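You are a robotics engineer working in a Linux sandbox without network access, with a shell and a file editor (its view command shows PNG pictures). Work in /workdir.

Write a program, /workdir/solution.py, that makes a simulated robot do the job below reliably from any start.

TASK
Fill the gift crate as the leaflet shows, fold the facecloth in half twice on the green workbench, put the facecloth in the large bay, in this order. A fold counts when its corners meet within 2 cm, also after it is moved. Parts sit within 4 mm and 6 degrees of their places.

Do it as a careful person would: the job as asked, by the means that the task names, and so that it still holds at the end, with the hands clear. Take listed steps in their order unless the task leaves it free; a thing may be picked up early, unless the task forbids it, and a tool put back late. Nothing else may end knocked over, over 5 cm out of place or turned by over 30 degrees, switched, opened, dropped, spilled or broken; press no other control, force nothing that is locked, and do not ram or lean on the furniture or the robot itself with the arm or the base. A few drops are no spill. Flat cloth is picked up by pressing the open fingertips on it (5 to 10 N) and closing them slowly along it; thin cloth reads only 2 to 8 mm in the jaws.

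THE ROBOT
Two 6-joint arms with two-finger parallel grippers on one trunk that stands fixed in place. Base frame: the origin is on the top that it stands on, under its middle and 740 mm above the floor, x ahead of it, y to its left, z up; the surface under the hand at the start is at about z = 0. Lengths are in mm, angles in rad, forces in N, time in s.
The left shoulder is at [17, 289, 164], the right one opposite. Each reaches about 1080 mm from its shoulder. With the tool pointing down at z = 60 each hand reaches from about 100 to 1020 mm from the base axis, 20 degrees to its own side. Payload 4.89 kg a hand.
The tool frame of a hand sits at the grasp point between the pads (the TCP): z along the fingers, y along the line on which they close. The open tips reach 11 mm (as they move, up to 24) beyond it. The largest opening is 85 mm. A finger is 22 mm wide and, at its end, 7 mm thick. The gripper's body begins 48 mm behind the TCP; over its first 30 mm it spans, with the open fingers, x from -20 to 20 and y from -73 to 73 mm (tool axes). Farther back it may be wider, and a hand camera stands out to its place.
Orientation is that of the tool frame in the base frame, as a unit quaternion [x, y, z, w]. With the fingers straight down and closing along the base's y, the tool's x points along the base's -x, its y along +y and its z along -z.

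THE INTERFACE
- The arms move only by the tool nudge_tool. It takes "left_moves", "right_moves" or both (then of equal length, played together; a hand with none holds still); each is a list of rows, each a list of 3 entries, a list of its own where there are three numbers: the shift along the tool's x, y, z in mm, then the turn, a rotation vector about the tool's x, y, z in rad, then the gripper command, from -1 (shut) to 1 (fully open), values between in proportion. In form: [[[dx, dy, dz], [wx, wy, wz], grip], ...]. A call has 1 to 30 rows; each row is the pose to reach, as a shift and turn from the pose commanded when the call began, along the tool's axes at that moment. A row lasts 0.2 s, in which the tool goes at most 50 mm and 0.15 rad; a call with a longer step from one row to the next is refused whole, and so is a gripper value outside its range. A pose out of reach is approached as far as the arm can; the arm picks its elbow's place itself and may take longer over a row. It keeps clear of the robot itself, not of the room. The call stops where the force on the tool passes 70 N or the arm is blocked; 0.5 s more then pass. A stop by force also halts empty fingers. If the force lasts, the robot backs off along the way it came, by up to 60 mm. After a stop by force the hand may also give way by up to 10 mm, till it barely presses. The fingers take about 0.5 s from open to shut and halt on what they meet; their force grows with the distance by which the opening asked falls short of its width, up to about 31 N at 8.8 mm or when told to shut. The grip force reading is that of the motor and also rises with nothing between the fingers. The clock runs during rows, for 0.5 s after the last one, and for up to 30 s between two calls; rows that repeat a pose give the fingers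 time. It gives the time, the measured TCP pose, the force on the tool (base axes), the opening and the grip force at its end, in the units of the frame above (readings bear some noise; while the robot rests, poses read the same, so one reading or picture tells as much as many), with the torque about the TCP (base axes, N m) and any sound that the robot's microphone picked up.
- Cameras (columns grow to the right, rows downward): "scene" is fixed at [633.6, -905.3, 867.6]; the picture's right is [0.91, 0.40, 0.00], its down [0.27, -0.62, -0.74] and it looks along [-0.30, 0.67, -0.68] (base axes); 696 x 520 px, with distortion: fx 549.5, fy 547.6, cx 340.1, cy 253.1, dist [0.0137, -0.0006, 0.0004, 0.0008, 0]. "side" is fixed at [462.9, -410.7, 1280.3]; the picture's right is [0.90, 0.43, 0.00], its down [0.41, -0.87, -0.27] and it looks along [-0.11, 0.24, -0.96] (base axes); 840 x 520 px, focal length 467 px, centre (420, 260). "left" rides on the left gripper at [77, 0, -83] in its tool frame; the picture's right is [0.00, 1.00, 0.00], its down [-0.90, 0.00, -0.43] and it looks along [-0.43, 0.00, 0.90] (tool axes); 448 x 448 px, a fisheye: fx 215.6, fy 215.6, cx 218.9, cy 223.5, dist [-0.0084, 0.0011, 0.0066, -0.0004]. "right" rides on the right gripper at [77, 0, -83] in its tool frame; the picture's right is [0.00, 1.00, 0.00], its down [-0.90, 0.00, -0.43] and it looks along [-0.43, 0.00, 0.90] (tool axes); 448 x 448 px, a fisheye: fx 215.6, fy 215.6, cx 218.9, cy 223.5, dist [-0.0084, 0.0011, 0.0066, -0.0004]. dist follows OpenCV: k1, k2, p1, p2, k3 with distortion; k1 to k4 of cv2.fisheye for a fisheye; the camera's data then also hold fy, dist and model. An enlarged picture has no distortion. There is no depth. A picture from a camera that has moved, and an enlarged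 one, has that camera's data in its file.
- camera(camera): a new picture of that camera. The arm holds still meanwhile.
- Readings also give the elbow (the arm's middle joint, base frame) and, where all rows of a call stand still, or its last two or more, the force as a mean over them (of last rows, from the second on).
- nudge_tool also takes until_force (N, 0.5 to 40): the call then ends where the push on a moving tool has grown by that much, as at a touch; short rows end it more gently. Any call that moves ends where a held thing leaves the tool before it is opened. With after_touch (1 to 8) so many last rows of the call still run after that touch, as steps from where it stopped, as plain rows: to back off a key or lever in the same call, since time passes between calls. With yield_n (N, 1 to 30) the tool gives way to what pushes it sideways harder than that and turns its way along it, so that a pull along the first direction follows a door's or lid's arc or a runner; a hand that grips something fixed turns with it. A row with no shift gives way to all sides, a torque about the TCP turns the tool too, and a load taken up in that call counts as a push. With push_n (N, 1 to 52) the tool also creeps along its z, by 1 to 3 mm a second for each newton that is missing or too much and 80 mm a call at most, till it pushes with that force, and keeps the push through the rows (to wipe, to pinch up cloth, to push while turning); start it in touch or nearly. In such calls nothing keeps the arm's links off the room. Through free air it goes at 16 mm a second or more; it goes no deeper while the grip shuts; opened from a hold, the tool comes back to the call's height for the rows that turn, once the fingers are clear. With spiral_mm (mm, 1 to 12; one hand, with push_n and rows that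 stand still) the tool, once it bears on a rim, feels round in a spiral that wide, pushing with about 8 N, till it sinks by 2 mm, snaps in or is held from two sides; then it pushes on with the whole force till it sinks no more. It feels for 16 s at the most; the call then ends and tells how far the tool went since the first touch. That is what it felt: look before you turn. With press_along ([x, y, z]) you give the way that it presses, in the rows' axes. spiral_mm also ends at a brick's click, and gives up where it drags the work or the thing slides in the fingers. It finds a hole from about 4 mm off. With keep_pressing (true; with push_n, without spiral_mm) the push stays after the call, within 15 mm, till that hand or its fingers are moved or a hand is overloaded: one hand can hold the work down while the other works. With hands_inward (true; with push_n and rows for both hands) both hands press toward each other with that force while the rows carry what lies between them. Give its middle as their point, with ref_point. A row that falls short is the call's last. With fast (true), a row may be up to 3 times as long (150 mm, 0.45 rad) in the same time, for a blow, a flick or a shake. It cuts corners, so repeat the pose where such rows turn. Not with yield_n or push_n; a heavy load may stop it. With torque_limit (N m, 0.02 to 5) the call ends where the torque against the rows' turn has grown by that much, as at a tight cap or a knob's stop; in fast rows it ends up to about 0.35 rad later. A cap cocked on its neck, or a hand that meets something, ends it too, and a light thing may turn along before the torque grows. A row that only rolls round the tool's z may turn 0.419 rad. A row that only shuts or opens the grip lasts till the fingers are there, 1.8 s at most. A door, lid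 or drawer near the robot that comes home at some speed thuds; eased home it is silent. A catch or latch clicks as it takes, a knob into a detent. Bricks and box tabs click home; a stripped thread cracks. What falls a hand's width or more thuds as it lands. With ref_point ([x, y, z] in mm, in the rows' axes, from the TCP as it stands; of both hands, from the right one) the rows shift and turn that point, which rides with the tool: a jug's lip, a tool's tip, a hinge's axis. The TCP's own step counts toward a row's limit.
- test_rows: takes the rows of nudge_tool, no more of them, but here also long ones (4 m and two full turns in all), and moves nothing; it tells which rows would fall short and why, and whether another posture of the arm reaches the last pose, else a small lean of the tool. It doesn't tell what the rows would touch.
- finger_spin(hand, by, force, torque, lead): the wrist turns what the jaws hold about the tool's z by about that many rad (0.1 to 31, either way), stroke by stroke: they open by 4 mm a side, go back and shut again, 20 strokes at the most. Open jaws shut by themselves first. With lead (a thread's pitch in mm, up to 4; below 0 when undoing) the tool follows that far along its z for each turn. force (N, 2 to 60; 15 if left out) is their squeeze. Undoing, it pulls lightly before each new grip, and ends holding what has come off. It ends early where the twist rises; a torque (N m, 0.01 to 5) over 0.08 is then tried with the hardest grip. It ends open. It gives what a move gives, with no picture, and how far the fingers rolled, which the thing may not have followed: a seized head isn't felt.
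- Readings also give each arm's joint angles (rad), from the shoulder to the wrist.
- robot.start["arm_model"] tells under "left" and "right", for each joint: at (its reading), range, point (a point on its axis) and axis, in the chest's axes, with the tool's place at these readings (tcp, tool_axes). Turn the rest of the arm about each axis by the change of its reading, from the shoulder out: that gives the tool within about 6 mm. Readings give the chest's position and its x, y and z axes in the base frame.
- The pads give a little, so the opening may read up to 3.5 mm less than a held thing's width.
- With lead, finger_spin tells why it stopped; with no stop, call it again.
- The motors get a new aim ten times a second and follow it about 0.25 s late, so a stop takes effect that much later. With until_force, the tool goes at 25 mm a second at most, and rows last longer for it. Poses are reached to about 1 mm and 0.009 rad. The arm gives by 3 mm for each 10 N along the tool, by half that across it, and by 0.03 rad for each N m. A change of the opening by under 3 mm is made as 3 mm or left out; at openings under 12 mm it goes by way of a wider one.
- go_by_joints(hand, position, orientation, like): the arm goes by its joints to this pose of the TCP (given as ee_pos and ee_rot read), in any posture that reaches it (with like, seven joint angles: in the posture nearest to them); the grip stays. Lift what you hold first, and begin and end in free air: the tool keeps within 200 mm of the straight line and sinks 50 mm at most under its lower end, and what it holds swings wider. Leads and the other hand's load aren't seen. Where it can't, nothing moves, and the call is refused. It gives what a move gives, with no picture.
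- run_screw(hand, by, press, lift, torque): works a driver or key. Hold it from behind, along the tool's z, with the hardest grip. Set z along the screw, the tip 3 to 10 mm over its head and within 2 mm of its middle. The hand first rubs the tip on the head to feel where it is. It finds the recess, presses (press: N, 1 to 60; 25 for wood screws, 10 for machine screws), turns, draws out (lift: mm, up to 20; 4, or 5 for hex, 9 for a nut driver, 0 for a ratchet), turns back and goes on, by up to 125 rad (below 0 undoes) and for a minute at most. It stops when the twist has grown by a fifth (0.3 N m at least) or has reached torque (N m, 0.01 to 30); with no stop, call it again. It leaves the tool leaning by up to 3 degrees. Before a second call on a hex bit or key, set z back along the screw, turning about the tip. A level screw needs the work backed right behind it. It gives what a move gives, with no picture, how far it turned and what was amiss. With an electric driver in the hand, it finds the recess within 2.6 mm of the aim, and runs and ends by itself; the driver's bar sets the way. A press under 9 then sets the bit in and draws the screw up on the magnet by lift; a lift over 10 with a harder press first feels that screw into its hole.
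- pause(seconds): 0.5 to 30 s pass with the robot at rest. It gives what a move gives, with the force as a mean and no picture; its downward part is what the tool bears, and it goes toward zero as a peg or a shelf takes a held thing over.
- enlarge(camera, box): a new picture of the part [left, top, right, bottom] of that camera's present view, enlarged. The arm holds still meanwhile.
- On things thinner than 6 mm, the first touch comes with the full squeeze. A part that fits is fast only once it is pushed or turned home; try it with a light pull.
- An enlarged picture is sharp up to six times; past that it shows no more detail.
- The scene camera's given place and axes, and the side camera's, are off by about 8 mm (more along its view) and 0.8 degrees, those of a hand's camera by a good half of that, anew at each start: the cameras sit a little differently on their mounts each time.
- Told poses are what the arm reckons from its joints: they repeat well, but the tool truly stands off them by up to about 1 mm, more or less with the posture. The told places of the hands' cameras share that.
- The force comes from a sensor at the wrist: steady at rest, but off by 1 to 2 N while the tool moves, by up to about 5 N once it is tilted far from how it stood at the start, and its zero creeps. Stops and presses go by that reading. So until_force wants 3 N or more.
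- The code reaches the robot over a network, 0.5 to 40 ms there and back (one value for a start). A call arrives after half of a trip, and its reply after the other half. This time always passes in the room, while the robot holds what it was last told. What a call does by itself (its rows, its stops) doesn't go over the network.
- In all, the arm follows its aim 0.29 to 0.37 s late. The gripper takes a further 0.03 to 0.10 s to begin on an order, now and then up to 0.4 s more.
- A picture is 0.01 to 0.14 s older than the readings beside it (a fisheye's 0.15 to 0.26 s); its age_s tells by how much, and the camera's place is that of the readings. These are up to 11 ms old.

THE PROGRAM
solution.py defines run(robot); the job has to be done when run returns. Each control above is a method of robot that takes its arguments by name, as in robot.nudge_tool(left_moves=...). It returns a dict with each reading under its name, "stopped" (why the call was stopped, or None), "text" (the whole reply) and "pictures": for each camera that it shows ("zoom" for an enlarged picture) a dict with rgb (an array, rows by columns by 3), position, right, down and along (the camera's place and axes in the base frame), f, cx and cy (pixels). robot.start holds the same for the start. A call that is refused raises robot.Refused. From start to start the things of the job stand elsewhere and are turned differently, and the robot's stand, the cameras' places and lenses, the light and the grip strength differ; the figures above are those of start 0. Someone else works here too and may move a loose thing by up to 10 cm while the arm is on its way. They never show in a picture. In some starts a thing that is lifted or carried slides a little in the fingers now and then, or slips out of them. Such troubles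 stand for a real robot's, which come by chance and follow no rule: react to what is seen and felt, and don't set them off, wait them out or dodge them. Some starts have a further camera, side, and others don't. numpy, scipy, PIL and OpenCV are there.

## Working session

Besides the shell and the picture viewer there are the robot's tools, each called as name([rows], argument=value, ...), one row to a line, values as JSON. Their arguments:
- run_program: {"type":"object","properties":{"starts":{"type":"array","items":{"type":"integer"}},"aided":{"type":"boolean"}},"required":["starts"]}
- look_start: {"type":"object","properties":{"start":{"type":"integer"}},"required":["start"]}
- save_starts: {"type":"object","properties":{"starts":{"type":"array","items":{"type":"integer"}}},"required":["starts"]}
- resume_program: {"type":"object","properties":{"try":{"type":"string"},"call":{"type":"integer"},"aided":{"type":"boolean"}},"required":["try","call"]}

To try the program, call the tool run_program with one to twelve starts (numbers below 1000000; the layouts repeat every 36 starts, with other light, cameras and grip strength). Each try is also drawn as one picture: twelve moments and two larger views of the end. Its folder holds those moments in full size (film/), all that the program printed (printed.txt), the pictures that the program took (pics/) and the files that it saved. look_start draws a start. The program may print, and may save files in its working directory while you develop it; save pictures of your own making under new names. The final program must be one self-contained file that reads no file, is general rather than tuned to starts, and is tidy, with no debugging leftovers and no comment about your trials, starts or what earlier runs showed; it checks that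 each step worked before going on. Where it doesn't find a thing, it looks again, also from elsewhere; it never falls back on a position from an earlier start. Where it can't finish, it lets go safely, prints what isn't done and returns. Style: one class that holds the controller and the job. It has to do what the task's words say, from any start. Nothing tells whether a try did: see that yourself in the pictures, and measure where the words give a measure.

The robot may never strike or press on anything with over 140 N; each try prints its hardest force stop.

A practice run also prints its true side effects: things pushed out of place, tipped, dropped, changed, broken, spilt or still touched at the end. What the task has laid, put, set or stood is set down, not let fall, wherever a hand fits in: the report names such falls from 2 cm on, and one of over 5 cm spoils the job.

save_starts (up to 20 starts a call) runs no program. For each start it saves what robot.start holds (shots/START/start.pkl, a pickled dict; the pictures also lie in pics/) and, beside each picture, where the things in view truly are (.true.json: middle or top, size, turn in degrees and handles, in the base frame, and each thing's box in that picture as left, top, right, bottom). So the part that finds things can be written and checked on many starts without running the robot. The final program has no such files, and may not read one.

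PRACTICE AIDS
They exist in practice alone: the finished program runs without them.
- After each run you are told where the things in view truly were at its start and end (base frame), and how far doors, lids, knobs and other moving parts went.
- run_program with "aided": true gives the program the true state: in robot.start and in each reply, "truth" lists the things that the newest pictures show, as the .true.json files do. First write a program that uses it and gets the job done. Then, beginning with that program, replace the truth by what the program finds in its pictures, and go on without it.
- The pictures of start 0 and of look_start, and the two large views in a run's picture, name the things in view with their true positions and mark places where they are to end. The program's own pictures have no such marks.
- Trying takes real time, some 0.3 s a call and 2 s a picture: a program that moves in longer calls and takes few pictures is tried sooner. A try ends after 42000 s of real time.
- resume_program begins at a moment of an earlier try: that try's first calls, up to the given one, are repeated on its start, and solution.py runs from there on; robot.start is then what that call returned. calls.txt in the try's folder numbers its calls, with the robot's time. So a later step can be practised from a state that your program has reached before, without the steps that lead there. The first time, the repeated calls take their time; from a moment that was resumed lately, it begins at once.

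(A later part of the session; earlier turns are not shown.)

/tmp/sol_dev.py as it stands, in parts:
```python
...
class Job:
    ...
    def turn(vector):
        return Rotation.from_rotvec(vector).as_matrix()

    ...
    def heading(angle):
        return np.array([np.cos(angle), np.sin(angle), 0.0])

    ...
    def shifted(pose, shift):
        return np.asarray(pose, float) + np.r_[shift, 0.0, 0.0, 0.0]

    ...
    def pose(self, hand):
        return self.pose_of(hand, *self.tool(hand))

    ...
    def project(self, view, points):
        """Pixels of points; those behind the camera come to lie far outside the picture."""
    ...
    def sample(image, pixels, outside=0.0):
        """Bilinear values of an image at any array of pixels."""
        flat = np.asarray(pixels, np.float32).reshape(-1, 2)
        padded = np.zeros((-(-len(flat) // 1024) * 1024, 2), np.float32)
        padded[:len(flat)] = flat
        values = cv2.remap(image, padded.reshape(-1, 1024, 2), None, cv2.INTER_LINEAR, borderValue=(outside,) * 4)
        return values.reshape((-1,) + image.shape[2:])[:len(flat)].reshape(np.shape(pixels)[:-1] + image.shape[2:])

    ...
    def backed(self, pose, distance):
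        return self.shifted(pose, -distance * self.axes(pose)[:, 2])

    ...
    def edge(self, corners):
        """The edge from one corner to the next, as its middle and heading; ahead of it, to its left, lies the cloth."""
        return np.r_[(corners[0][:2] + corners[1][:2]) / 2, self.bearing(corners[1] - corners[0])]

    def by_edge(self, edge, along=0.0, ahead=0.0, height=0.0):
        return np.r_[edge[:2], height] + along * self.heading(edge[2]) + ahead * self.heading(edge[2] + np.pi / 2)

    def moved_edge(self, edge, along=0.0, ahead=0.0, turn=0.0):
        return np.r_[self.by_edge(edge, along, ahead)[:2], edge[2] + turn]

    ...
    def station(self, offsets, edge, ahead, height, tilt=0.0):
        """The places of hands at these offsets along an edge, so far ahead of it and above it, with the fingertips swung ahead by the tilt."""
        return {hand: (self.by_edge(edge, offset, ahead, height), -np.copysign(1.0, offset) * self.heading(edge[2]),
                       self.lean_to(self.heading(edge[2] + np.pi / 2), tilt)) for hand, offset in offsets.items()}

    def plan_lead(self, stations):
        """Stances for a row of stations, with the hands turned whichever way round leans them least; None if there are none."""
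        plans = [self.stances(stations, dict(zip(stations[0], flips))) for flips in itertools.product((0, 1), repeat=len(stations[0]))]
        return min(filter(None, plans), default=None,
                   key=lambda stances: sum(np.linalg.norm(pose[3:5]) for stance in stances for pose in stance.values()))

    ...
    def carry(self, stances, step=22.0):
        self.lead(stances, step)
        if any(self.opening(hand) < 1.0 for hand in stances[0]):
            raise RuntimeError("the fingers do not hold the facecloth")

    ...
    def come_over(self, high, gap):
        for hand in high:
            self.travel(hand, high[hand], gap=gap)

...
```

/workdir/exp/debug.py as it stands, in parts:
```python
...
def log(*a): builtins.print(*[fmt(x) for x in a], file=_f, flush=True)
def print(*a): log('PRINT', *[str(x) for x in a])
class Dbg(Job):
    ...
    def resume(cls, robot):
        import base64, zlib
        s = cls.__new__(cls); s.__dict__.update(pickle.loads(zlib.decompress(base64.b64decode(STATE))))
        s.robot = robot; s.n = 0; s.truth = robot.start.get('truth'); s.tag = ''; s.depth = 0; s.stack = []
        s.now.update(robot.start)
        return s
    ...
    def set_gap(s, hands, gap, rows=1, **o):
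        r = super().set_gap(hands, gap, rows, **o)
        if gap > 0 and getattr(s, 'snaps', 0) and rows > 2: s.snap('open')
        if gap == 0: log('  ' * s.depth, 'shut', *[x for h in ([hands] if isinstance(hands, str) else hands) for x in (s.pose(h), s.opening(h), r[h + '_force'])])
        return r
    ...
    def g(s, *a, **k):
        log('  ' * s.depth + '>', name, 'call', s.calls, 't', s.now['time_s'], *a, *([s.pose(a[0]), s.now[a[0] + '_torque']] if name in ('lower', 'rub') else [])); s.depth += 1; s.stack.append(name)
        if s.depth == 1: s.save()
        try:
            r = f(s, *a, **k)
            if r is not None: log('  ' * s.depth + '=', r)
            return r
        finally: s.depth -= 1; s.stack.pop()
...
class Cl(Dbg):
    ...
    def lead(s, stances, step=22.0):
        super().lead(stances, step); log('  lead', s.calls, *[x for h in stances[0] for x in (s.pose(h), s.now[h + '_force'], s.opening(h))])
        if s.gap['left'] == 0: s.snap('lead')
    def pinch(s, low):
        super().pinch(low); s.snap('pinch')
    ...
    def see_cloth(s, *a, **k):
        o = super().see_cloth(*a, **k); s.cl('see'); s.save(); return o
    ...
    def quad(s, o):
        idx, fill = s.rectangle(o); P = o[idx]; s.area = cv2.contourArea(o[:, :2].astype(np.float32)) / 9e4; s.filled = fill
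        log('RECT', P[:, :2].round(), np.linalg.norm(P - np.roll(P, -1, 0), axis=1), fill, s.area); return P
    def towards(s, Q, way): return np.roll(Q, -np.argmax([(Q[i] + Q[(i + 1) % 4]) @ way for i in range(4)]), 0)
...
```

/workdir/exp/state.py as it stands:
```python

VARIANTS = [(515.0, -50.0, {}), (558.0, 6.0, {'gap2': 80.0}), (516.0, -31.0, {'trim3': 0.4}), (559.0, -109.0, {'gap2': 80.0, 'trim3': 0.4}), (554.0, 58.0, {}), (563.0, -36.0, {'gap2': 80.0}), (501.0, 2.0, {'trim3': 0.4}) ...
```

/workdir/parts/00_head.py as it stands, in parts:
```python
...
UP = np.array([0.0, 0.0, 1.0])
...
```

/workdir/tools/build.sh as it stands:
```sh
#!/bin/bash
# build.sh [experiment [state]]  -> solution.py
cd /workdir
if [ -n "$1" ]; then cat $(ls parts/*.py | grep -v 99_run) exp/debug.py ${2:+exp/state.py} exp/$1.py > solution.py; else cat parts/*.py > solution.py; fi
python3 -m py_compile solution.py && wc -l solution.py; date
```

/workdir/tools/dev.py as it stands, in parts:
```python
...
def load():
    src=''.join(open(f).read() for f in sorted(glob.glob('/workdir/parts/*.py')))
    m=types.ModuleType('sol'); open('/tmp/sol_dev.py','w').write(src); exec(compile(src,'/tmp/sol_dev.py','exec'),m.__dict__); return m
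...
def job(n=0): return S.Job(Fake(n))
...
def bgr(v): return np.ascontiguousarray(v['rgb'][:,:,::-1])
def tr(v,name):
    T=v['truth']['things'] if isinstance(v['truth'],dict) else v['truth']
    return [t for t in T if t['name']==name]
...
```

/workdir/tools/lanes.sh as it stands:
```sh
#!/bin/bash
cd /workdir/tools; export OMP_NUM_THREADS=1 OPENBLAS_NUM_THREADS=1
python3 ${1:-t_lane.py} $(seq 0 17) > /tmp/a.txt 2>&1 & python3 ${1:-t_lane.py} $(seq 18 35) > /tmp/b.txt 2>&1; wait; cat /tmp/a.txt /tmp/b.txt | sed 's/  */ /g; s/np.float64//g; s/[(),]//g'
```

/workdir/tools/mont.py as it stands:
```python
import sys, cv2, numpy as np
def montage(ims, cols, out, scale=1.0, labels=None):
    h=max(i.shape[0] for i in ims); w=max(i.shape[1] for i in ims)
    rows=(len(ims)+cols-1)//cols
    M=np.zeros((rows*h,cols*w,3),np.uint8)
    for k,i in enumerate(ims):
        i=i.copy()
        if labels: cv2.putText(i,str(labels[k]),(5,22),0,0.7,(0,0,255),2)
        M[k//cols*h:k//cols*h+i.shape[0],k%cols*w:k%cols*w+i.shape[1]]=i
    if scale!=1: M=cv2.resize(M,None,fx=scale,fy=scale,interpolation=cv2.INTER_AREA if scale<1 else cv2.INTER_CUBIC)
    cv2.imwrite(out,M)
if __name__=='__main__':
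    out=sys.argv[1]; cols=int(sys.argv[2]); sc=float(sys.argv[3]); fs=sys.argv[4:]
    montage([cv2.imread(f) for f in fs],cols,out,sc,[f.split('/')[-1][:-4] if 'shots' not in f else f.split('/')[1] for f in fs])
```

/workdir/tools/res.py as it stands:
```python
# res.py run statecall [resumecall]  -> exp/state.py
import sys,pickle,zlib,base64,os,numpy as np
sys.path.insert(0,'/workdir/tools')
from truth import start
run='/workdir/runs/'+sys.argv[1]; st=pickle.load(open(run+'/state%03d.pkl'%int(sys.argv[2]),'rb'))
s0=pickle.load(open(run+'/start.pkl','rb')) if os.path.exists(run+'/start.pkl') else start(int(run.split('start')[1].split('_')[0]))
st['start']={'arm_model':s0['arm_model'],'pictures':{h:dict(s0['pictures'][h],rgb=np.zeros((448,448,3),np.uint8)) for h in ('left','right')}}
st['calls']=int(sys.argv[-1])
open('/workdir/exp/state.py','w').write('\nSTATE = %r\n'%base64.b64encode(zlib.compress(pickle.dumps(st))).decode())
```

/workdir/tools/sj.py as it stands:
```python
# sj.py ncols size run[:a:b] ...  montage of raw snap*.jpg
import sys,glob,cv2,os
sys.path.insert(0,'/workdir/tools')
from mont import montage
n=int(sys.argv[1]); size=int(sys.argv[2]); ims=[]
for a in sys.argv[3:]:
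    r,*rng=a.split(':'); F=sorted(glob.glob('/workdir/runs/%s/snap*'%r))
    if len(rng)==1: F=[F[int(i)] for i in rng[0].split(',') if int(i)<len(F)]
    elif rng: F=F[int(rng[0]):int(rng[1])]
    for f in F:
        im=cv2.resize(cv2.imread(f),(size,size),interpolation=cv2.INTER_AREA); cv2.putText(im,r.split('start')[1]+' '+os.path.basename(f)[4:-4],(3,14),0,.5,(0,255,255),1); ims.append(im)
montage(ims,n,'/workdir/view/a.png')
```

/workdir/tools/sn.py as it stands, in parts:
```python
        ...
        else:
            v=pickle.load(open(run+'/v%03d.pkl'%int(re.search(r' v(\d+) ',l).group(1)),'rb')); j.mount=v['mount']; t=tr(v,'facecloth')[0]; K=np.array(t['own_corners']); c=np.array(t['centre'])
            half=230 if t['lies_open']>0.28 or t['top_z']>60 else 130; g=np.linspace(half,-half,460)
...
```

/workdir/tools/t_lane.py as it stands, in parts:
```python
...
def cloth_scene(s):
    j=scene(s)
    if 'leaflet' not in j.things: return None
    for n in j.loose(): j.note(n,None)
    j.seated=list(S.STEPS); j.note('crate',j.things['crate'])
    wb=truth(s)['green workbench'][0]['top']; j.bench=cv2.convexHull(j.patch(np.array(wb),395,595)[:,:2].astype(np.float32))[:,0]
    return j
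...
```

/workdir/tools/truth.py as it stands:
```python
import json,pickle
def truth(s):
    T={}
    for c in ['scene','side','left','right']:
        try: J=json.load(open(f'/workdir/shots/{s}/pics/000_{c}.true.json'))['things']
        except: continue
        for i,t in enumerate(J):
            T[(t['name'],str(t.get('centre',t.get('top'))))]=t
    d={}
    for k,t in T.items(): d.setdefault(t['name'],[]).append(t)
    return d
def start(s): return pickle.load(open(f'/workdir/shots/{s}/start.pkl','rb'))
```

```bash
cd /workdir && python3 tools/sum.py 037; grep -h "^ *shut" runs/037_start{0,1,2,3,8,12}/log.txt | tail -0
```

```text
0: 0.28 0.74 0.75 0.75 0.97 TILT 0.8 0.8 
   strip T-B left(2,0) right(8,10) [291 140 294 146] | packet (-22,-20) (-11,-14) (8,-3) MAX 35 [141 153 131 144] | bay (-21,21) (-15,15) (-2,-18) MAX 43 [141 144 139 146] t352.2
1: 0.3 0.72 0.77 0.74 0.81 TILT 0.8 0.8 
   strip T-B left(3,6) right(-8,-25) [292 153 292 138] | packet (17,20) (29,-5) (33,0) MAX 33 [133 140 136 135] | bay (20,-15) (20,-31) (14,-45) MAX 47 [140 133 131 142] t360.5
2: 0.28 0.7 0.87 TILT 0.6 0.6 
   strip T-B left(-10,121) right(-26,68) [155 298 169 290] | packet (14,-18) (-8,-69) (-7,-19) MAX 69 [146 157 137 139] | bay (-24,-2) (-51,20) (6,1) MAX 60 [155 143 165 144] t294.2
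3: 0.28 0.71 0.72 0.74 0.82 TILT 0.8 0.8 
   strip T-B left(-6,26) right(-1,17) [289 146 294 155] | packet (-9,-13) (-5,3) (32,35) MAX 64 [171 128 148 125] | bay (-10,8) (4,10) (29,-2) MAX 40 [132 151 137 154] t336.8
4: 0.28 0.37 0.45 0.65 0.98 TILT 1.0 1.0 
   strip T-B left(0,34) right(0,-43) [293 159 296 158] | packet (5,32) (-8,-25) (16,6) MAX 59 [145 132 147 147] | bay (18,-6) (-17,12) (-19,-58) MAX 70 [137 142 154 127] t379.5
8: 0.29 0.72 0.81 TILT 0.8 0.8 
   strip T-B left(-1,-45) right(-1,40) [293 162 302 162] | packet (-9,-24) (63,-80) (-7,-29) MAX 101 [139 160 133 150] | bay (-23,6) (27,-10) (-30,8) MAX 59 [176 133 162 138] t281.1
9: 0.31 0.96 TILT 0.8 0.8 
   strip T-B left(-5,2) right(-4,7) [295 146 300 143] | packet (-4,-12) (13,-19) (40,-90) MAX 98 [146 146 149 133] | bay (-12,9) (13,3) (-22,-39) MAX 54 [139 144 145 136] t218.8
11: 0.28 0.74 0.75 0.75 0.84 TILT 1.0 1.0 
   strip T-B left(-1,5) right(0,4) [141 298 150 293] | packet (-11,-10) (-9,-5) (13,-1) MAX 26 [141 151 138 138] | bay (-13,16) (-3,15) (-9,1) MAX 20 [141 141 141 152] t386.7
12: 0.28 0.74 0.88 TILT 0.8 0.8 
   strip T-B left(-5,-91) right(-6,-99) [291 187 293 188] | packet (17,87) (7,82) (6,6) MAX 88 [155 117 171 140] | bay (90,-27) (65,6) (-1,0) MAX 94 [159 128 173 120] t264.6
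22: 0.27 0.7 0.89 TILT 0.8 0.8 
   strip T-B left(-14,68) right(-15,70) [292 158 298 171] | packet (18,-16) (4,-39) (29,30) MAX 73 [162 147 168 130] | bay (-43,-5) (-61,0) (0,-8) MAX 61 [143 170 141 160] t266.8
```

```bash
cd /workdir && for s in 1 2 3 4 8 12 22; do echo == $s; grep -h -B4 -A14 "STAGE fold1" runs/037_start$s/log.txt | grep "CLOTH\|REPORT\|shut\|HEM" | grep -v "CLOTH report" | cut -c1-190 | sed 's/, 0.0\]/]/g; s/v[0-9]* call [0-9]* t [0-9.]*//' | head -7; done; cd tools; python3 sn.py 7 260 037_start9:1:16 037_start0:11:19
```

```text
== 1
CLOTH see  [[499,224,13],[617,489,11],[467,593,3],[311,339,3]] 0.84 28.0
HEM 296.8 [-0.09, -0.21] 4.82
REPORT ends [[473.33, 593.93], [310.25, 345.95]] [[469.58, 594.56], [313.0, 337.32]]
 shut [583.7, 491.5, 29.6, 0.01, -0.01, -2.15] 5.3 [-0.5, 0.8, 8.6] [452.4, 275.2, 27.7, 0.0, -0.0, 0.99] 4.8 [0.7, 1.9, 7.5]
CLOTH snap pinch  [[478,240,14],[602,499,7],[497,578,3],[331,332,3]] 0.7 34.0
CLOTH snap lead  [[479,254,60],[641,485,3],[527,556,3],[368,308,3]] 0.49 104.0
CLOTH snap lead  [[312,309,52],[424,583,48],[419,589,56],[304,319,37]] 0.14 178.0
== 2
CLOTH see  [[561,118,6],[625,399,3],[396,458,3],[308,172,3]] 0.9 24.0
HEM 301.72 [-0.21, -0.36] 4.76
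REPORT ends [[366.63, 462.45], [293.78, 169.66]] [[367.76, 464.83], [290.78, 182.04]]
 shut [509.8, 405.5, 28.3, -0.0, -0.0, -1.81] 7.2 [0.9, -2.4, 8.2] [443.8, 169.5, 28.8, 0.0, -0.01, 1.33] 6.4 [0.2, -0.2, 9.4]
CLOTH snap pinch  [[547,121,5],[606,411,3],[408,454,3],[296,180,3]] 0.82 24.0
CLOTH snap lead  [[489,140,3],[530,433,3],[399,455,3],[337,164,3]] 0.54 104.0
CLOTH snap lead  [[278,201,56],[317,491,76],[307,478,6],[259,185,23]] 0.1 180.0
== 3
CLOTH see  [[529,77,11],[583,363,9],[388,416,3],[320,127,3]] 0.85 30.0
HEM 293.84 [-0.18, -0.21] 4.15
REPORT ends [[389.4, 412.86], [320.36, 127.25]] [[389.53, 415.24], [321.11, 127.0]]
 shut [532.1, 356.2, 28.6, 0.0, -0.0, -1.81] 4.8 [2.2, 0.1, 8.1] [473.7, 115.1, 27.6, 0.0, -0.0, 1.34] 8.8 [0.4, 0.6, 7.0]
CLOTH snap pinch  [[511,82,11],[568,366,10],[401,410,3],[343,120,3]] 0.74 29.0
CLOTH snap lead  [[525,77,3],[597,366,3],[436,395,3],[394,102,3]] 0.54 105.0
CLOTH snap lead  [[322,131,52],[362,425,44],[349,422,29],[297,131,47]] 0.14 179.0
== 4
CLOTH see  [[371,572,3],[309,281,3],[594,222,3],[657,510,3]] 1.0 6.0
HEM 295.99 [-0.17, -0.28] 3.84
REPORT ends [[371.37, 571.28], [304.25, 283.0]] [[369.99, 571.65], [308.0, 281.75]]
 shut [513.0, 514.2, 29.1, 0.0, -0.0, -1.8] 3.7 [1.3, 0.1, 8.2] [461.4, 271.6, 28.1, 0.0, -0.0, -1.8] 4.8 [1.5, -0.1, 7.7]
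CLOTH snap pinch  [[388,569,3],[321,281,3],[575,226,3],[635,517,3]] 0.9 18.0
CLOTH snap lead  [[407,560,3],[353,269,3],[520,237,3],[582,527,3]] 0.61 98.0
CLOTH snap lead  [[339,577,27],[290,290,26],[299,289,44],[358,580,42]] 0.13 172.0
== 8
CLOTH see  [[513,155,8],[506,446,9],[337,464,3],[284,174,3]] 0.83 27.0
HEM 297.01 [-0.32, -0.15] 11.12
REPORT ends [[328.34, 471.2], [283.19, 177.65]] [[313.34, 464.95], [288.07, 174.9]]
 shut [459.5, 418.4, 27.7, 0.0, 0.0, -1.72] 4.0 [0.3, 1.0, 7.6] [441.1, 176.6, 27.6, 0.0, -0.0, 1.42] 4.0 [0.2, 0.7, 7.6]
CLOTH snap pinch  [[494,156,9],[495,449,9],[323,467,3],[300,170,3]] 0.76 20.0
CLOTH snap lead  [[499,158,3],[519,454,3],[361,467,3],[336,171,3]] 0.57 101.0
CLOTH snap lead  [[274,175,47],[279,468,42],[270,472,28],[271,175,26]] 0.11 174.0
== 12
CLOTH see  [[556,151,3],[621,435,3],[392,492,3],[330,204,3]] 0.9 12.0
HEM 297.5 [-0.24, -0.24] 4.33
REPORT ends [[363.33, 497.81], [297.22, 207.75]] [[361.08, 500.06], [302.22, 209.75]]
 shut [504.0, 442.6, 27.4, -0.01, -0.0, -1.8] 8.4 [0.3, -1.1, 6.3] [455.2, 200.0, 27.4, 0.0, -0.01, 1.35] 9.2 [0.8, 0.7, 7.5]
CLOTH snap pinch  [[533,155,3],[596,445,3],[413,488,3],[355,200,3]] 0.76 19.0
CLOTH snap lead  [[474,170,3],[524,462,4],[441,480,4],[387,193,3]] 0.44 106.0
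CLOTH snap lead  [[275,206,77],[332,497,73],[323,505,11],[263,217,8]] 0.14 174.0
== 22
CLOTH see  [[599,118,5],[605,410,3],[371,420,3],[340,123,3]] 0.91 17.0
HEM 299.97 [-0.2, -0.35] 1.99
REPORT ends [[341.76, 422.93], [320.09, 123.75]] [[337.89, 421.31], [321.72, 128.88]]
 shut [488.2, 386.7, 27.8, 0.0, -0.01, -1.64] 9.6 [1.4, -0.3, 7.2] [474.7, 142.3, 27.3, 0.0, -0.0, 1.5] 10.2 [-0.7, 1.0, 8.2]
CLOTH snap pinch  [[575,119,5],[580,415,3],[394,417,3],[350,122,3]] 0.77 26.0
CLOTH snap lead  [[510,123,3],[513,418,3],[386,417,3],[374,119,3]] 0.47 102.0
CLOTH snap lead  [[309,148,60],[296,443,70],[292,429,8],[293,131,25]] 0.14 175.0
```

View /workdir/view/a.png

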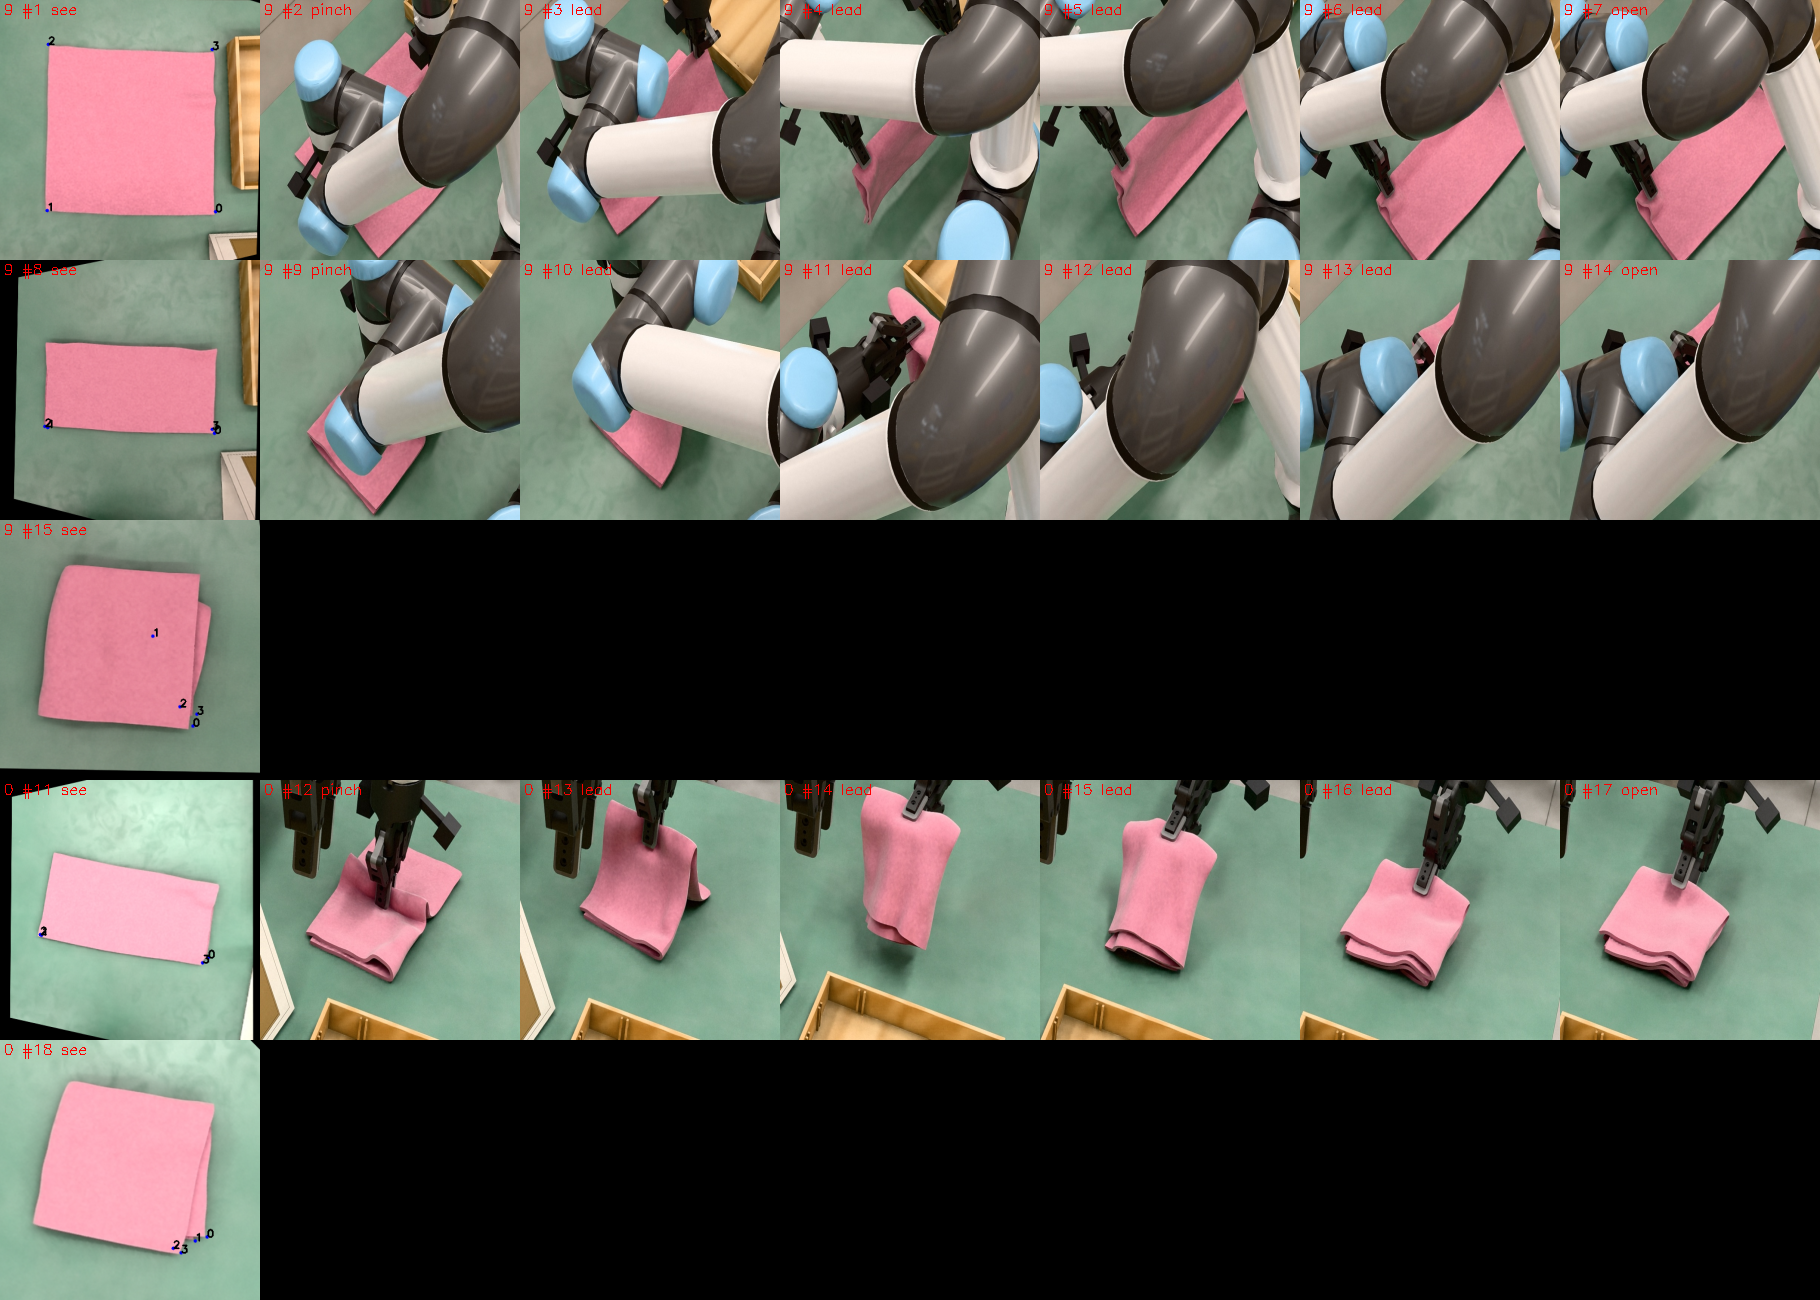

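```bash
cd /workdir; cd tools; python3 sn.py 8 235 037_start0:1,2,3,4 037_start1:1,2,3,4 > /dev/null; python3 - <<'E'
from dev import *
import re
ims=[]
for s,n in ((0,4),(1,4),(3,4),(11,4),(4,4),(2,2),(12,2),(22,2),(8,2),(9,1)):
    run='/workdir/runs/037_start%d'%s; j=job(0); L=[l for l in open(run+'/log.txt') if l.startswith('CLOTH see')][1:1+n]
    for k,l in enumerate(L):
        v=pickle.load(open(run+'/v%03d.pkl'%int(re.search(r' v(\d+) ',l).group(1)),'rb')); j.mount=v['mount']; t=tr(v,'facecloth')[0]; K=np.array(t['own_corners']); c=np.array(t['centre']); half=200; g=np.linspace(half,-half,460)
        im=j.sample(bgr(v),j.project(v,np.stack(np.broadcast_arrays(c[0]+g[:,None],c[1]+g[None,:],6.0),-1)))
        for i,q in enumerate(K): p=(int(230+(c[1]-q[1])*230/half),int(230+(c[0]-q[0])*230/half)); cv2.circle(im,p,5,(255,0,0) if q[2]<5 else (0,255,255),-1); cv2.putText(im,str(i),p,0,1,(0,0,0),2)
        im=cv2.resize(im,(230,230),interpolation=cv2.INTER_AREA); cv2.putText(im,'%d #%d'%(s,k+1),(3,14),0,.5,(0,0,255),1); ims.append(im)
montage(ims,8,'/workdir/view/a.png')
E
```

```text
(no output)
```

View /workdir/view/a.png

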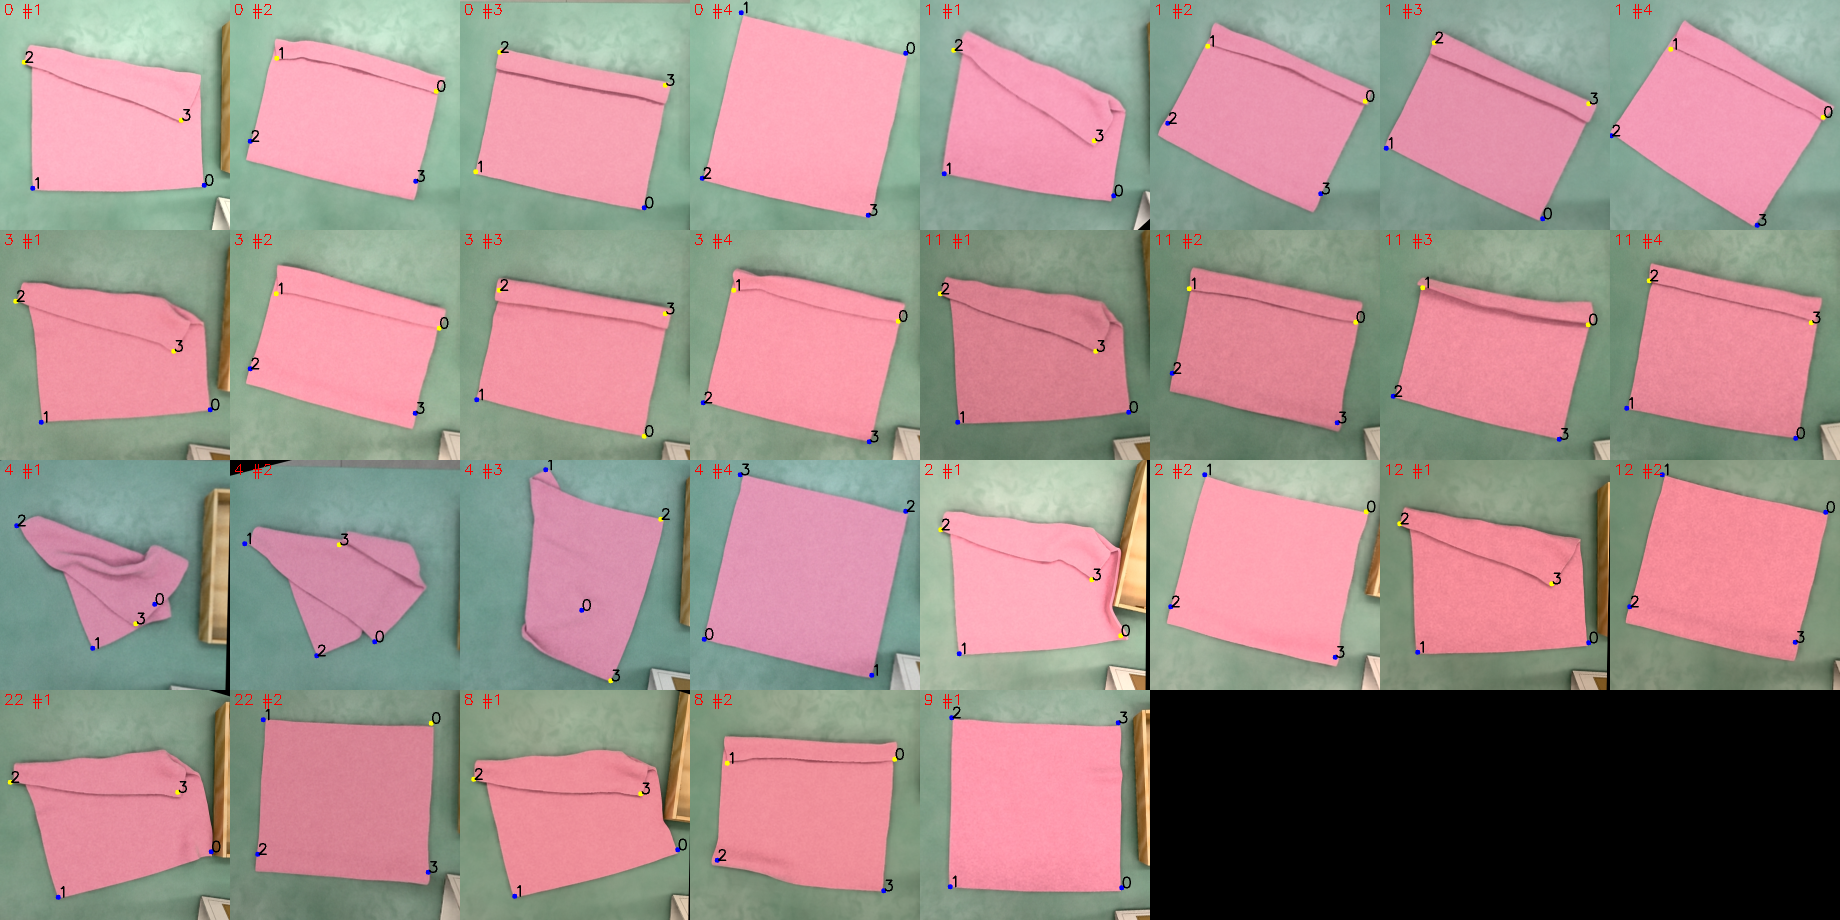

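```bash
cd /workdir && for r in 036_start2 036_start29 037_start11 037_start0; do echo == $r; grep -h PARAM runs/$r/log.txt | grep -o "'off2[^}]*tilt2': [0-9.]*"; sed -n '/STAGE strip/,/STAGE packet/p' runs/$r/log.txt | grep "CLOTH\|shut\|TILT\|lead" | sed 's/v[0-9]* call [0-9]* t [0-9.]*//; s/\[[-0-9., ]*\] \([0-9.]*\) \[/\1 [/g' | grep -v "^  lead" | cut -c1-150 | head -8; sed -n '/STAGE strip/,/STAGE packet/p' runs/$r/log.txt | grep "^  lead" | sed -n 3p | cut -c1-200; done
```

```text
== 036_start2
'off2': 7.0, 'gap2': 80.0, 'tilt2': 0.7
CLOTH see  [[360,171,3],[425,456,3],[407,460,3],[346,170,3]] 0.52 31.0
TILT 0.25 0.5
 shut 11.2 [-0.1, -0.4, 8.3] 10.4 [1.0, 0.1, 8.2]
CLOTH snap pinch  [[366,205,3],[416,428,3],[396,428,3],[352,206,3]] 0.4 37.0
CLOTH snap lead  [[370,250,3],[407,383,3],[384,384,3],[356,252,4]] 0.27 115.0
CLOTH snap lead  [[397,354,22],[408,362,29],[383,364,44],[387,356,24]] 0.11 173.0
CLOTH snap lead  [[393,346,7],[399,346,12],[367,333,10],[380,338,3]] 0.15 118.0
CLOTH snap lead  [[398,336,7],[405,335,14],[376,327,5],[385,329,4]] 0.23 54.0
  lead 108 [514.7, 326.6, 166.0, 0.33, 0.39, -0.19] [1.0, -1.7, 0.9] 10.4 [408.3, 341.1, 165.9, 0.46, -0.25, -0.2] [0.1, -0.7, -1.0] 9.2
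== 036_start29
'off2': 7.0, 'gap2': 80.0, 'tilt2': 0.7
CLOTH see  [[356,119,3],[400,410,6],[409,416,3],[407,121,3]] 0.52 24.0
TILT 0.45 0.7
 shut 12.2 [2.2, 0.3, 8.0] 13.7 [0.0, 0.9, 6.5]
CLOTH snap pinch  [[362,152,3],[395,377,7],[403,383,3],[409,152,3]] 0.4 38.0
CLOTH snap lead  [[356,199,3],[387,330,5],[394,339,3],[403,192,3]] 0.27 118.0
CLOTH snap lead  [[378,305,23],[388,347,55],[403,330,22],[401,324,21]] 0.11 170.0
CLOTH snap lead  [[376,308,3],[377,300,15],[393,319,11],[393,314,7]] 0.17 115.0
CLOTH snap lead  [[373,297,3],[374,290,16],[391,308,11],[391,303,7]] 0.24 56.0
  lead 83 [405.0, 303.2, 163.6, 0.66, -0.29, -0.21] [1.1, -1.4, 3.1] 12.2 [508.4, 282.7, 163.5, 0.71, 0.01, 2.94] [-0.7, -0.9, -0.5] 10.6
== 037_start11
'off2': 0.0, 'side2': 0.0, 'gap2': 80.0, 'tilt2': 1.3
CLOTH see  [[241,158,9],[301,447,7],[307,447,3],[246,158,3]] 0.52 33.0
 shut 12.0 [-0.3, -1.7, 8.9]
CLOTH snap pinch  [[252,185,9],[301,422,7],[308,421,3],[255,185,3]] 0.4 48.0
CLOTH snap lead  [[252,246,8],[293,381,8],[299,378,3],[256,245,3]] 0.25 118.0
CLOTH snap lead  [[320,172,46],[348,202,12],[328,178,21],[327,173,27]] 0.13 165.0
CLOTH snap lead  [[321,196,15],[329,217,4],[325,190,3],[327,184,7]] 0.2 107.0
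CLOTH snap lead  [[328,219,20],[332,232,3],[333,209,8],[336,205,13]] 0.24 47.0
CLOTH snap open  [[328,219,20],[332,232,3],[332,209,8],[336,206,13]] 0.26 39.0
  lead 141 [397.6, 207.8, 155.8, -1.27, 0.27, 2.94] [-0.6, -0.7, -1.2] 10.0
== 037_start0
'off2': 0.0, 'side2': 0.0, 'gap2': 66.0, 'tilt2': 1.3
CLOTH see  [[320,176,4],[360,471,3],[361,473,8],[311,186,5]] 0.51 24.0
 shut 8.8 [-0.1, -0.7, 7.9]
CLOTH snap pinch  [[325,204,3],[358,447,3],[359,449,8],[316,214,5]] 0.41 47.0
CLOTH snap lead  [[327,258,3],[346,399,3],[347,403,8],[317,268,4]] 0.26 116.0
CLOTH snap lead  [[412,204,26],[420,222,21],[429,246,22],[404,212,47]] 0.13 171.0
CLOTH snap lead  [[414,208,3],[418,226,3],[420,252,5],[415,233,3]] 0.18 111.0
CLOTH snap lead  [[406,233,13],[402,245,8],[395,267,4],[391,258,14]] 0.26 45.0
CLOTH snap open  [[406,233,13],[402,245,8],[395,267,4],[390,259,14]] 0.27 36.0
  lead 127 [457.2, 242.3, 163.2, -1.27, 0.27, 2.94] [1.8, -0.1, -0.4] 8.5
```

```bash
cd /workdir && cat > tools/t_tilt.py <<'E'
from t_lane import *
for s in map(int,sys.argv[1:]):
    if s not in (0,1,2,3,4,9,10,17,23,24,28,31): continue
    j=cloth_scene(s)
    if j is None: continue
    c=j.things['crate']['place']; out=[]
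    L=125
    def ok(offs,line,tilt):
        return bool(j.plan_lead([j.station(offs,line,a,h,-tilt) for a,h in ((-20,L+6),(.75*L,.52*L))]))
    def best(offs,line,T): return next((int(round(t*10)) for t in T if ok(offs,line,t)),0)
    print(s,c[:2].round(),end=' | ')
    # fold 1 along x, drawn to the crate: crease ends at y=crate+170
    for ang in (0,-0.4):
        r=[]
        for x in (420,480,540):
            line=j.moved_edge(np.array([x,c[1]+(245 if ang==0 else 290),np.pi+ang]),0,-75)
            r.append(best({'left':126,'right':-126},line,(1.2,1.0,.8,.6,.4)))
        print('f1',ang,*r,end=' | ')
    for name,ang,o in (('far',-np.pi/2,-1),('near',np.pi/2,1),('crate/lnear',np.pi,1),('crate/lfar',np.pi,-1),('dg',2.5,1)):
        r=[]
        for x in (420,500,580):
            line=j.moved_edge(np.array([x,c[1]+250,ang]),0,-75)
            r.append(best({'left':49*o,'right':-49*o},line,(1.3,1.1,.9,.7)))
        print(name,*r,end=' | ')
    print(flush=True)
E
timeout 570 tools/lanes.sh t_tilt.py
```

```text
0 [515. -50.] | f1 0 4 6 4 | f1 -0.4 8 8 8 | far 7 0 0 | near 0 0 9 | crate/lnear 0 7 0 | crate/lfar 7 9 9 | dg 0 7 9 | 
1 [558. 6.] | f1 0 0 4 4 | f1 -0.4 6 8 0 | far 0 0 0 | near 0 0 7 | crate/lnear 0 0 0 | crate/lfar 0 7 9 | dg 0 0 7 | 
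2 [516. -31.] | f1 0 4 4 0 | f1 -0.4 8 6 0 | far 0 0 0 | near 0 7 9 | crate/lnear 0 0 0 | crate/lfar 9 0 7 | dg 0 7 0 | 
3 [ 559. -109.] | f1 0 0 8 6 | f1 -0.4 6 8 8 | far 7 0 0 | near 0 0 7 | crate/lnear 7 9 0 | crate/lfar 7 7 9 | dg 0 0 9 | 
4 [554. 58.] | f1 0 0 8 0 | f1 -0.4 6 8 0 | far 7 0 0 | near 0 0 7 | crate/lnear 0 7 0 | crate/lfar 9 7 9 | dg 0 7 0 | 
9 [501. 2.] | f1 0 8 8 6 | f1 -0.4 8 8 0 | far 7 0 0 | near 0 7 9 | crate/lnear 9 7 0 | crate/lfar 9 9 9 | dg 0 9 9 | 
10 [568. -4.] | f1 0 0 0 0 | f1 -0.4 6 0 0 | far 0 0 0 | near 0 0 7 | crate/lnear 0 0 0 | crate/lfar 0 7 7 | dg 0 0 0 | 
17 [ 562. -142.] | f1 0 0 10 10 | f1 -0.4 6 8 8 | far 11 9 7 | near 0 0 7 | crate/lnear 7 9 9 | crate/lfar 7 7 9 | dg 7 0 9 | 
23 [490. 40.] | f1 0 8 8 0 | f1 -0.4 8 8 0 | far 7 0 0 | near 0 7 9 | crate/lnear 9 7 0 | crate/lfar 7 9 9 | dg 0 7 0 | 
24 [540. -10.] | f1 0 8 10 10 | f1 -0.4 8 8 10 | far 11 7 0 | near 0 7 9 | crate/lnear 9 7 9 | crate/lfar 9 7 9 | dg 7 7 9 | 
28 [540. -10.] | f1 0 0 8 6 | f1 -0.4 8 8 8 | far 7 0 0 | near 0 0 7 | crate/lnear 9 7 7 | crate/lfar 7 7 9 | dg 0 7 9 | 
31 [571. 11.] | f1 0 0 6 0 | f1 -0.4 6 8 0 | far 7 0 0 | near 0 0 9 | crate/lnear 0 7 0 | crate/lfar 0 9 7 | dg 0 0 7 | 
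```

```bash
cd /workdir; grep -h "CLOTH see" runs/037_start0/log.txt runs/037_start11/log.txt runs/037_start9/log.txt | grep " 0.5[0-9] " | cut -c1-120
cat > exp/c15.py <<'E'

def run(robot):
    s = Cl.resume(robot); s.k = 0; s.snaps = True; s.half = 130
    try:
        o = s.see_cloth(200, 8); R = s.towards(s.quad(o), -s.heading(s.lane[2]))
        hem = s.edge(R); local = (o - s.by_edge(hem)) @ s.turn(UP * hem[2])
        width = np.median(local[(np.abs(local[:, 0]) < 60.0) & (local[:, 1] > 70.0), 1]); sides = local[np.abs(local[:, 1] - width / 2) < 30.0, 0]
        middle = (np.median(sides[sides > 0.0]) + np.median(sides[sides < 0.0])) / 2
        crease = s.moved_edge(hem, middle, width / 2, np.pi / 2); line = s.moved_edge(s.lane, 0.0, 90.0); gap = 64.0; L = 150 - gap / 2 + 5
        path = [(crease, 0, 0), (crease, 0, 90), (crease, 0, L + 25), (line, -20, L + 25), (line, -20, L + 10), (line, .42 * L, .8 * L, -.3), (line, .75 * L, .52 * L, -.9), (line, L + 5, .4 * L, -1.3), (line, L + 22, .4 * L, -1.3), (line, L + 28, 26, -.8)]
        st = s.plan_lead([s.station({'left': 0.0}, *p) for p in path])
        s.come_over(st[1], gap); s.pinch(st[0])
        for x in st[1:]: s.carry([x], 14.0)
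        s.set_gap(['left'], 44, rows=3)
        s.lead([{'left': s.shifted(s.backed(s.pose('left'), back), UP * rise)} for back, rise in ((35.0, 0.0), (45.0, 70.0))], 16.0)
        s.cloth = s.by_edge(s.lane, 0.0, 160.0); log('STAGE packet'); s.quad(s.see_cloth(130, 15))
    except Exception: log(traceback.format_exc())
    log('END', s.calls, s.now['time_s'])
E
ls runs/037_start0/state*
```

```text
CLOTH see v22 call 118 t 280.2 [[320,176,4],[360,471,3],[361,473,8],[311,186,5]] 0.51 24.0
CLOTH see v29 call 132 t 308.9 [[241,158,9],[301,447,7],[307,447,3],[246,158,3]] 0.52 33.0
CLOTH see v18 call 72 t 146.1 [[317,180,8],[327,475,9],[329,480,3],[324,184,3]] 0.52 25.0
runs/037_start0/state000.pkl
runs/037_start0/state003.pkl
runs/037_start0/state014.pkl
runs/037_start0/state017.pkl
runs/037_start0/state034.pkl
runs/037_start0/state049.pkl
runs/037_start0/state065.pkl
runs/037_start0/state080.pkl
runs/037_start0/state095.pkl
runs/037_start0/state118.pkl
runs/037_start0/state137.pkl
runs/037_start0/state161.pkl
```

```bash
cd /workdir && python3 tools/res.py 037_start0 118 && tools/build.sh c15 state
```

```text
1999 solution.py
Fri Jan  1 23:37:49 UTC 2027
```

resume_program(try="037_start0", call=118, aided=true)

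```text
start 0: the program ran to its end; ended at 282 s after 2 calls; force stops 0; side effects: none; picture: runs/038_start0/film.png
truly, at the start (base frame, mm): pine gift crate middle [515.0, -50.0, 20.0], turned 90.0 degrees; long divider middle [558.0, -242.0, 26.0], turned -179.0 degrees; short divider middle [599.0, -290.0, 26.0], turned 90.0 degrees; short divider middle [533.0, -290.0, 26.0], turned 90.0 degrees; short divider middle [467.0, -290.0, 26.0], turned 90.0 degrees; short divider middle [401.0, -290.0, 26.0], turned 90.0 degrees; pink serum bottle middle [607.0, -397.0, 50.0], turned -24.0 degrees; teal toner flask middle [308.0, -471.0, 48.0], turned 42.0 degrees; orange sun lotion bottle middle [299.0, -379.0, 43.0], turned -149.0 degrees; purple night cream jar middle [397.0, -500.0, 21.0], turned -3.0 degrees; blue cleanser bottle middle [550.0, -360.0, 47.0], turned 180.0 degrees; facecloth middle [432.0, 234.0, 25.0], its own corners [[378.0, 186.0, 3.0], [482.0, 209.0, 3.0], [506.0, 363.0, 3.0], [335.0, 197.0, 4.0]], 29% lying open; green workbench top [300.0, 30.0, 0.0], turned 90.0 degrees; large bay top [542.0, -50.0, 5.0], turned 90.0 degrees; board of gift parts middle [500.0, -330.0, 8.0], turned 90.0 degrees; gift set leaflet middle [212.0, -105.0, 133.0], turned 80.0 degrees
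truly, at the end (base frame, mm): pine gift crate middle [515.0, -50.0, 20.0], turned 90.0 degrees; long divider middle [558.0, -242.0, 26.0], turned -179.0 degrees; short divider middle [599.0, -290.0, 26.0], turned 90.0 degrees; short divider middle [533.0, -290.0, 26.0], turned 90.0 degrees; short divider middle [467.0, -290.0, 26.0], turned 90.0 degrees; short divider middle [401.0, -290.0, 26.0], turned 90.0 degrees; pink serum bottle middle [607.0, -397.0, 50.0], turned -24.0 degrees; teal toner flask middle [308.0, -471.0, 48.0], turned 42.0 degrees; orange sun lotion bottle middle [299.0, -379.0, 43.0], turned -149.0 degrees; purple night cream jar middle [397.0, -500.0, 21.0], turned -3.0 degrees; blue cleanser bottle middle [550.0, -360.0, 47.0], turned 180.0 degrees; facecloth middle [404.0, 314.0, 6.0], its own corners [[320.0, 176.0, 4.0], [360.0, 471.0, 3.0], [361.0, 473.0, 8.0], [311.0, 186.0, 5.0]], 51% lying open; green workbench top [300.0, 30.0, 0.0], turned 90.0 degrees; large bay top [542.0, -50.0, 5.0], turned 90.0 degrees; gift set leaflet middle [212.0, -105.0, 133.0], turned 80.0 degrees; board of gift parts middle [500.0, -330.0, 8.0], turned 90.0 degrees
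```

```bash
cd /workdir && R=$(ls -t runs | head -1); echo $R; grep "CLOTH\|shut\|Error" runs/$R/log.txt | sed 's/v[0-9]* call [0-9]* t [0-9.]*//' | cut -c1-130; cd tools; python3 sj.py 4 420 $R
```

```text
038_start0
CLOTH see  [[320,176,4],[360,471,3],[361,473,8],[311,186,5]] 0.51 24.0
TypeError: 'NoneType' object is not subscriptableTraceback (most recent call last):
  File "/workdir/tools/sj.py", line 12, in <module>
    montage(ims,n,'/workdir/view/a.png')
    ~~~~~~~^^^^^^^^^^^^^^^^^^^^^^^^^^^^^
  File "/workdir/tools/mont.py", line 3, in montage
    h=max(i.shape[0] for i in ims); w=max(i.shape[1] for i in ims)
ValueError: max() iterable argument is empty
```

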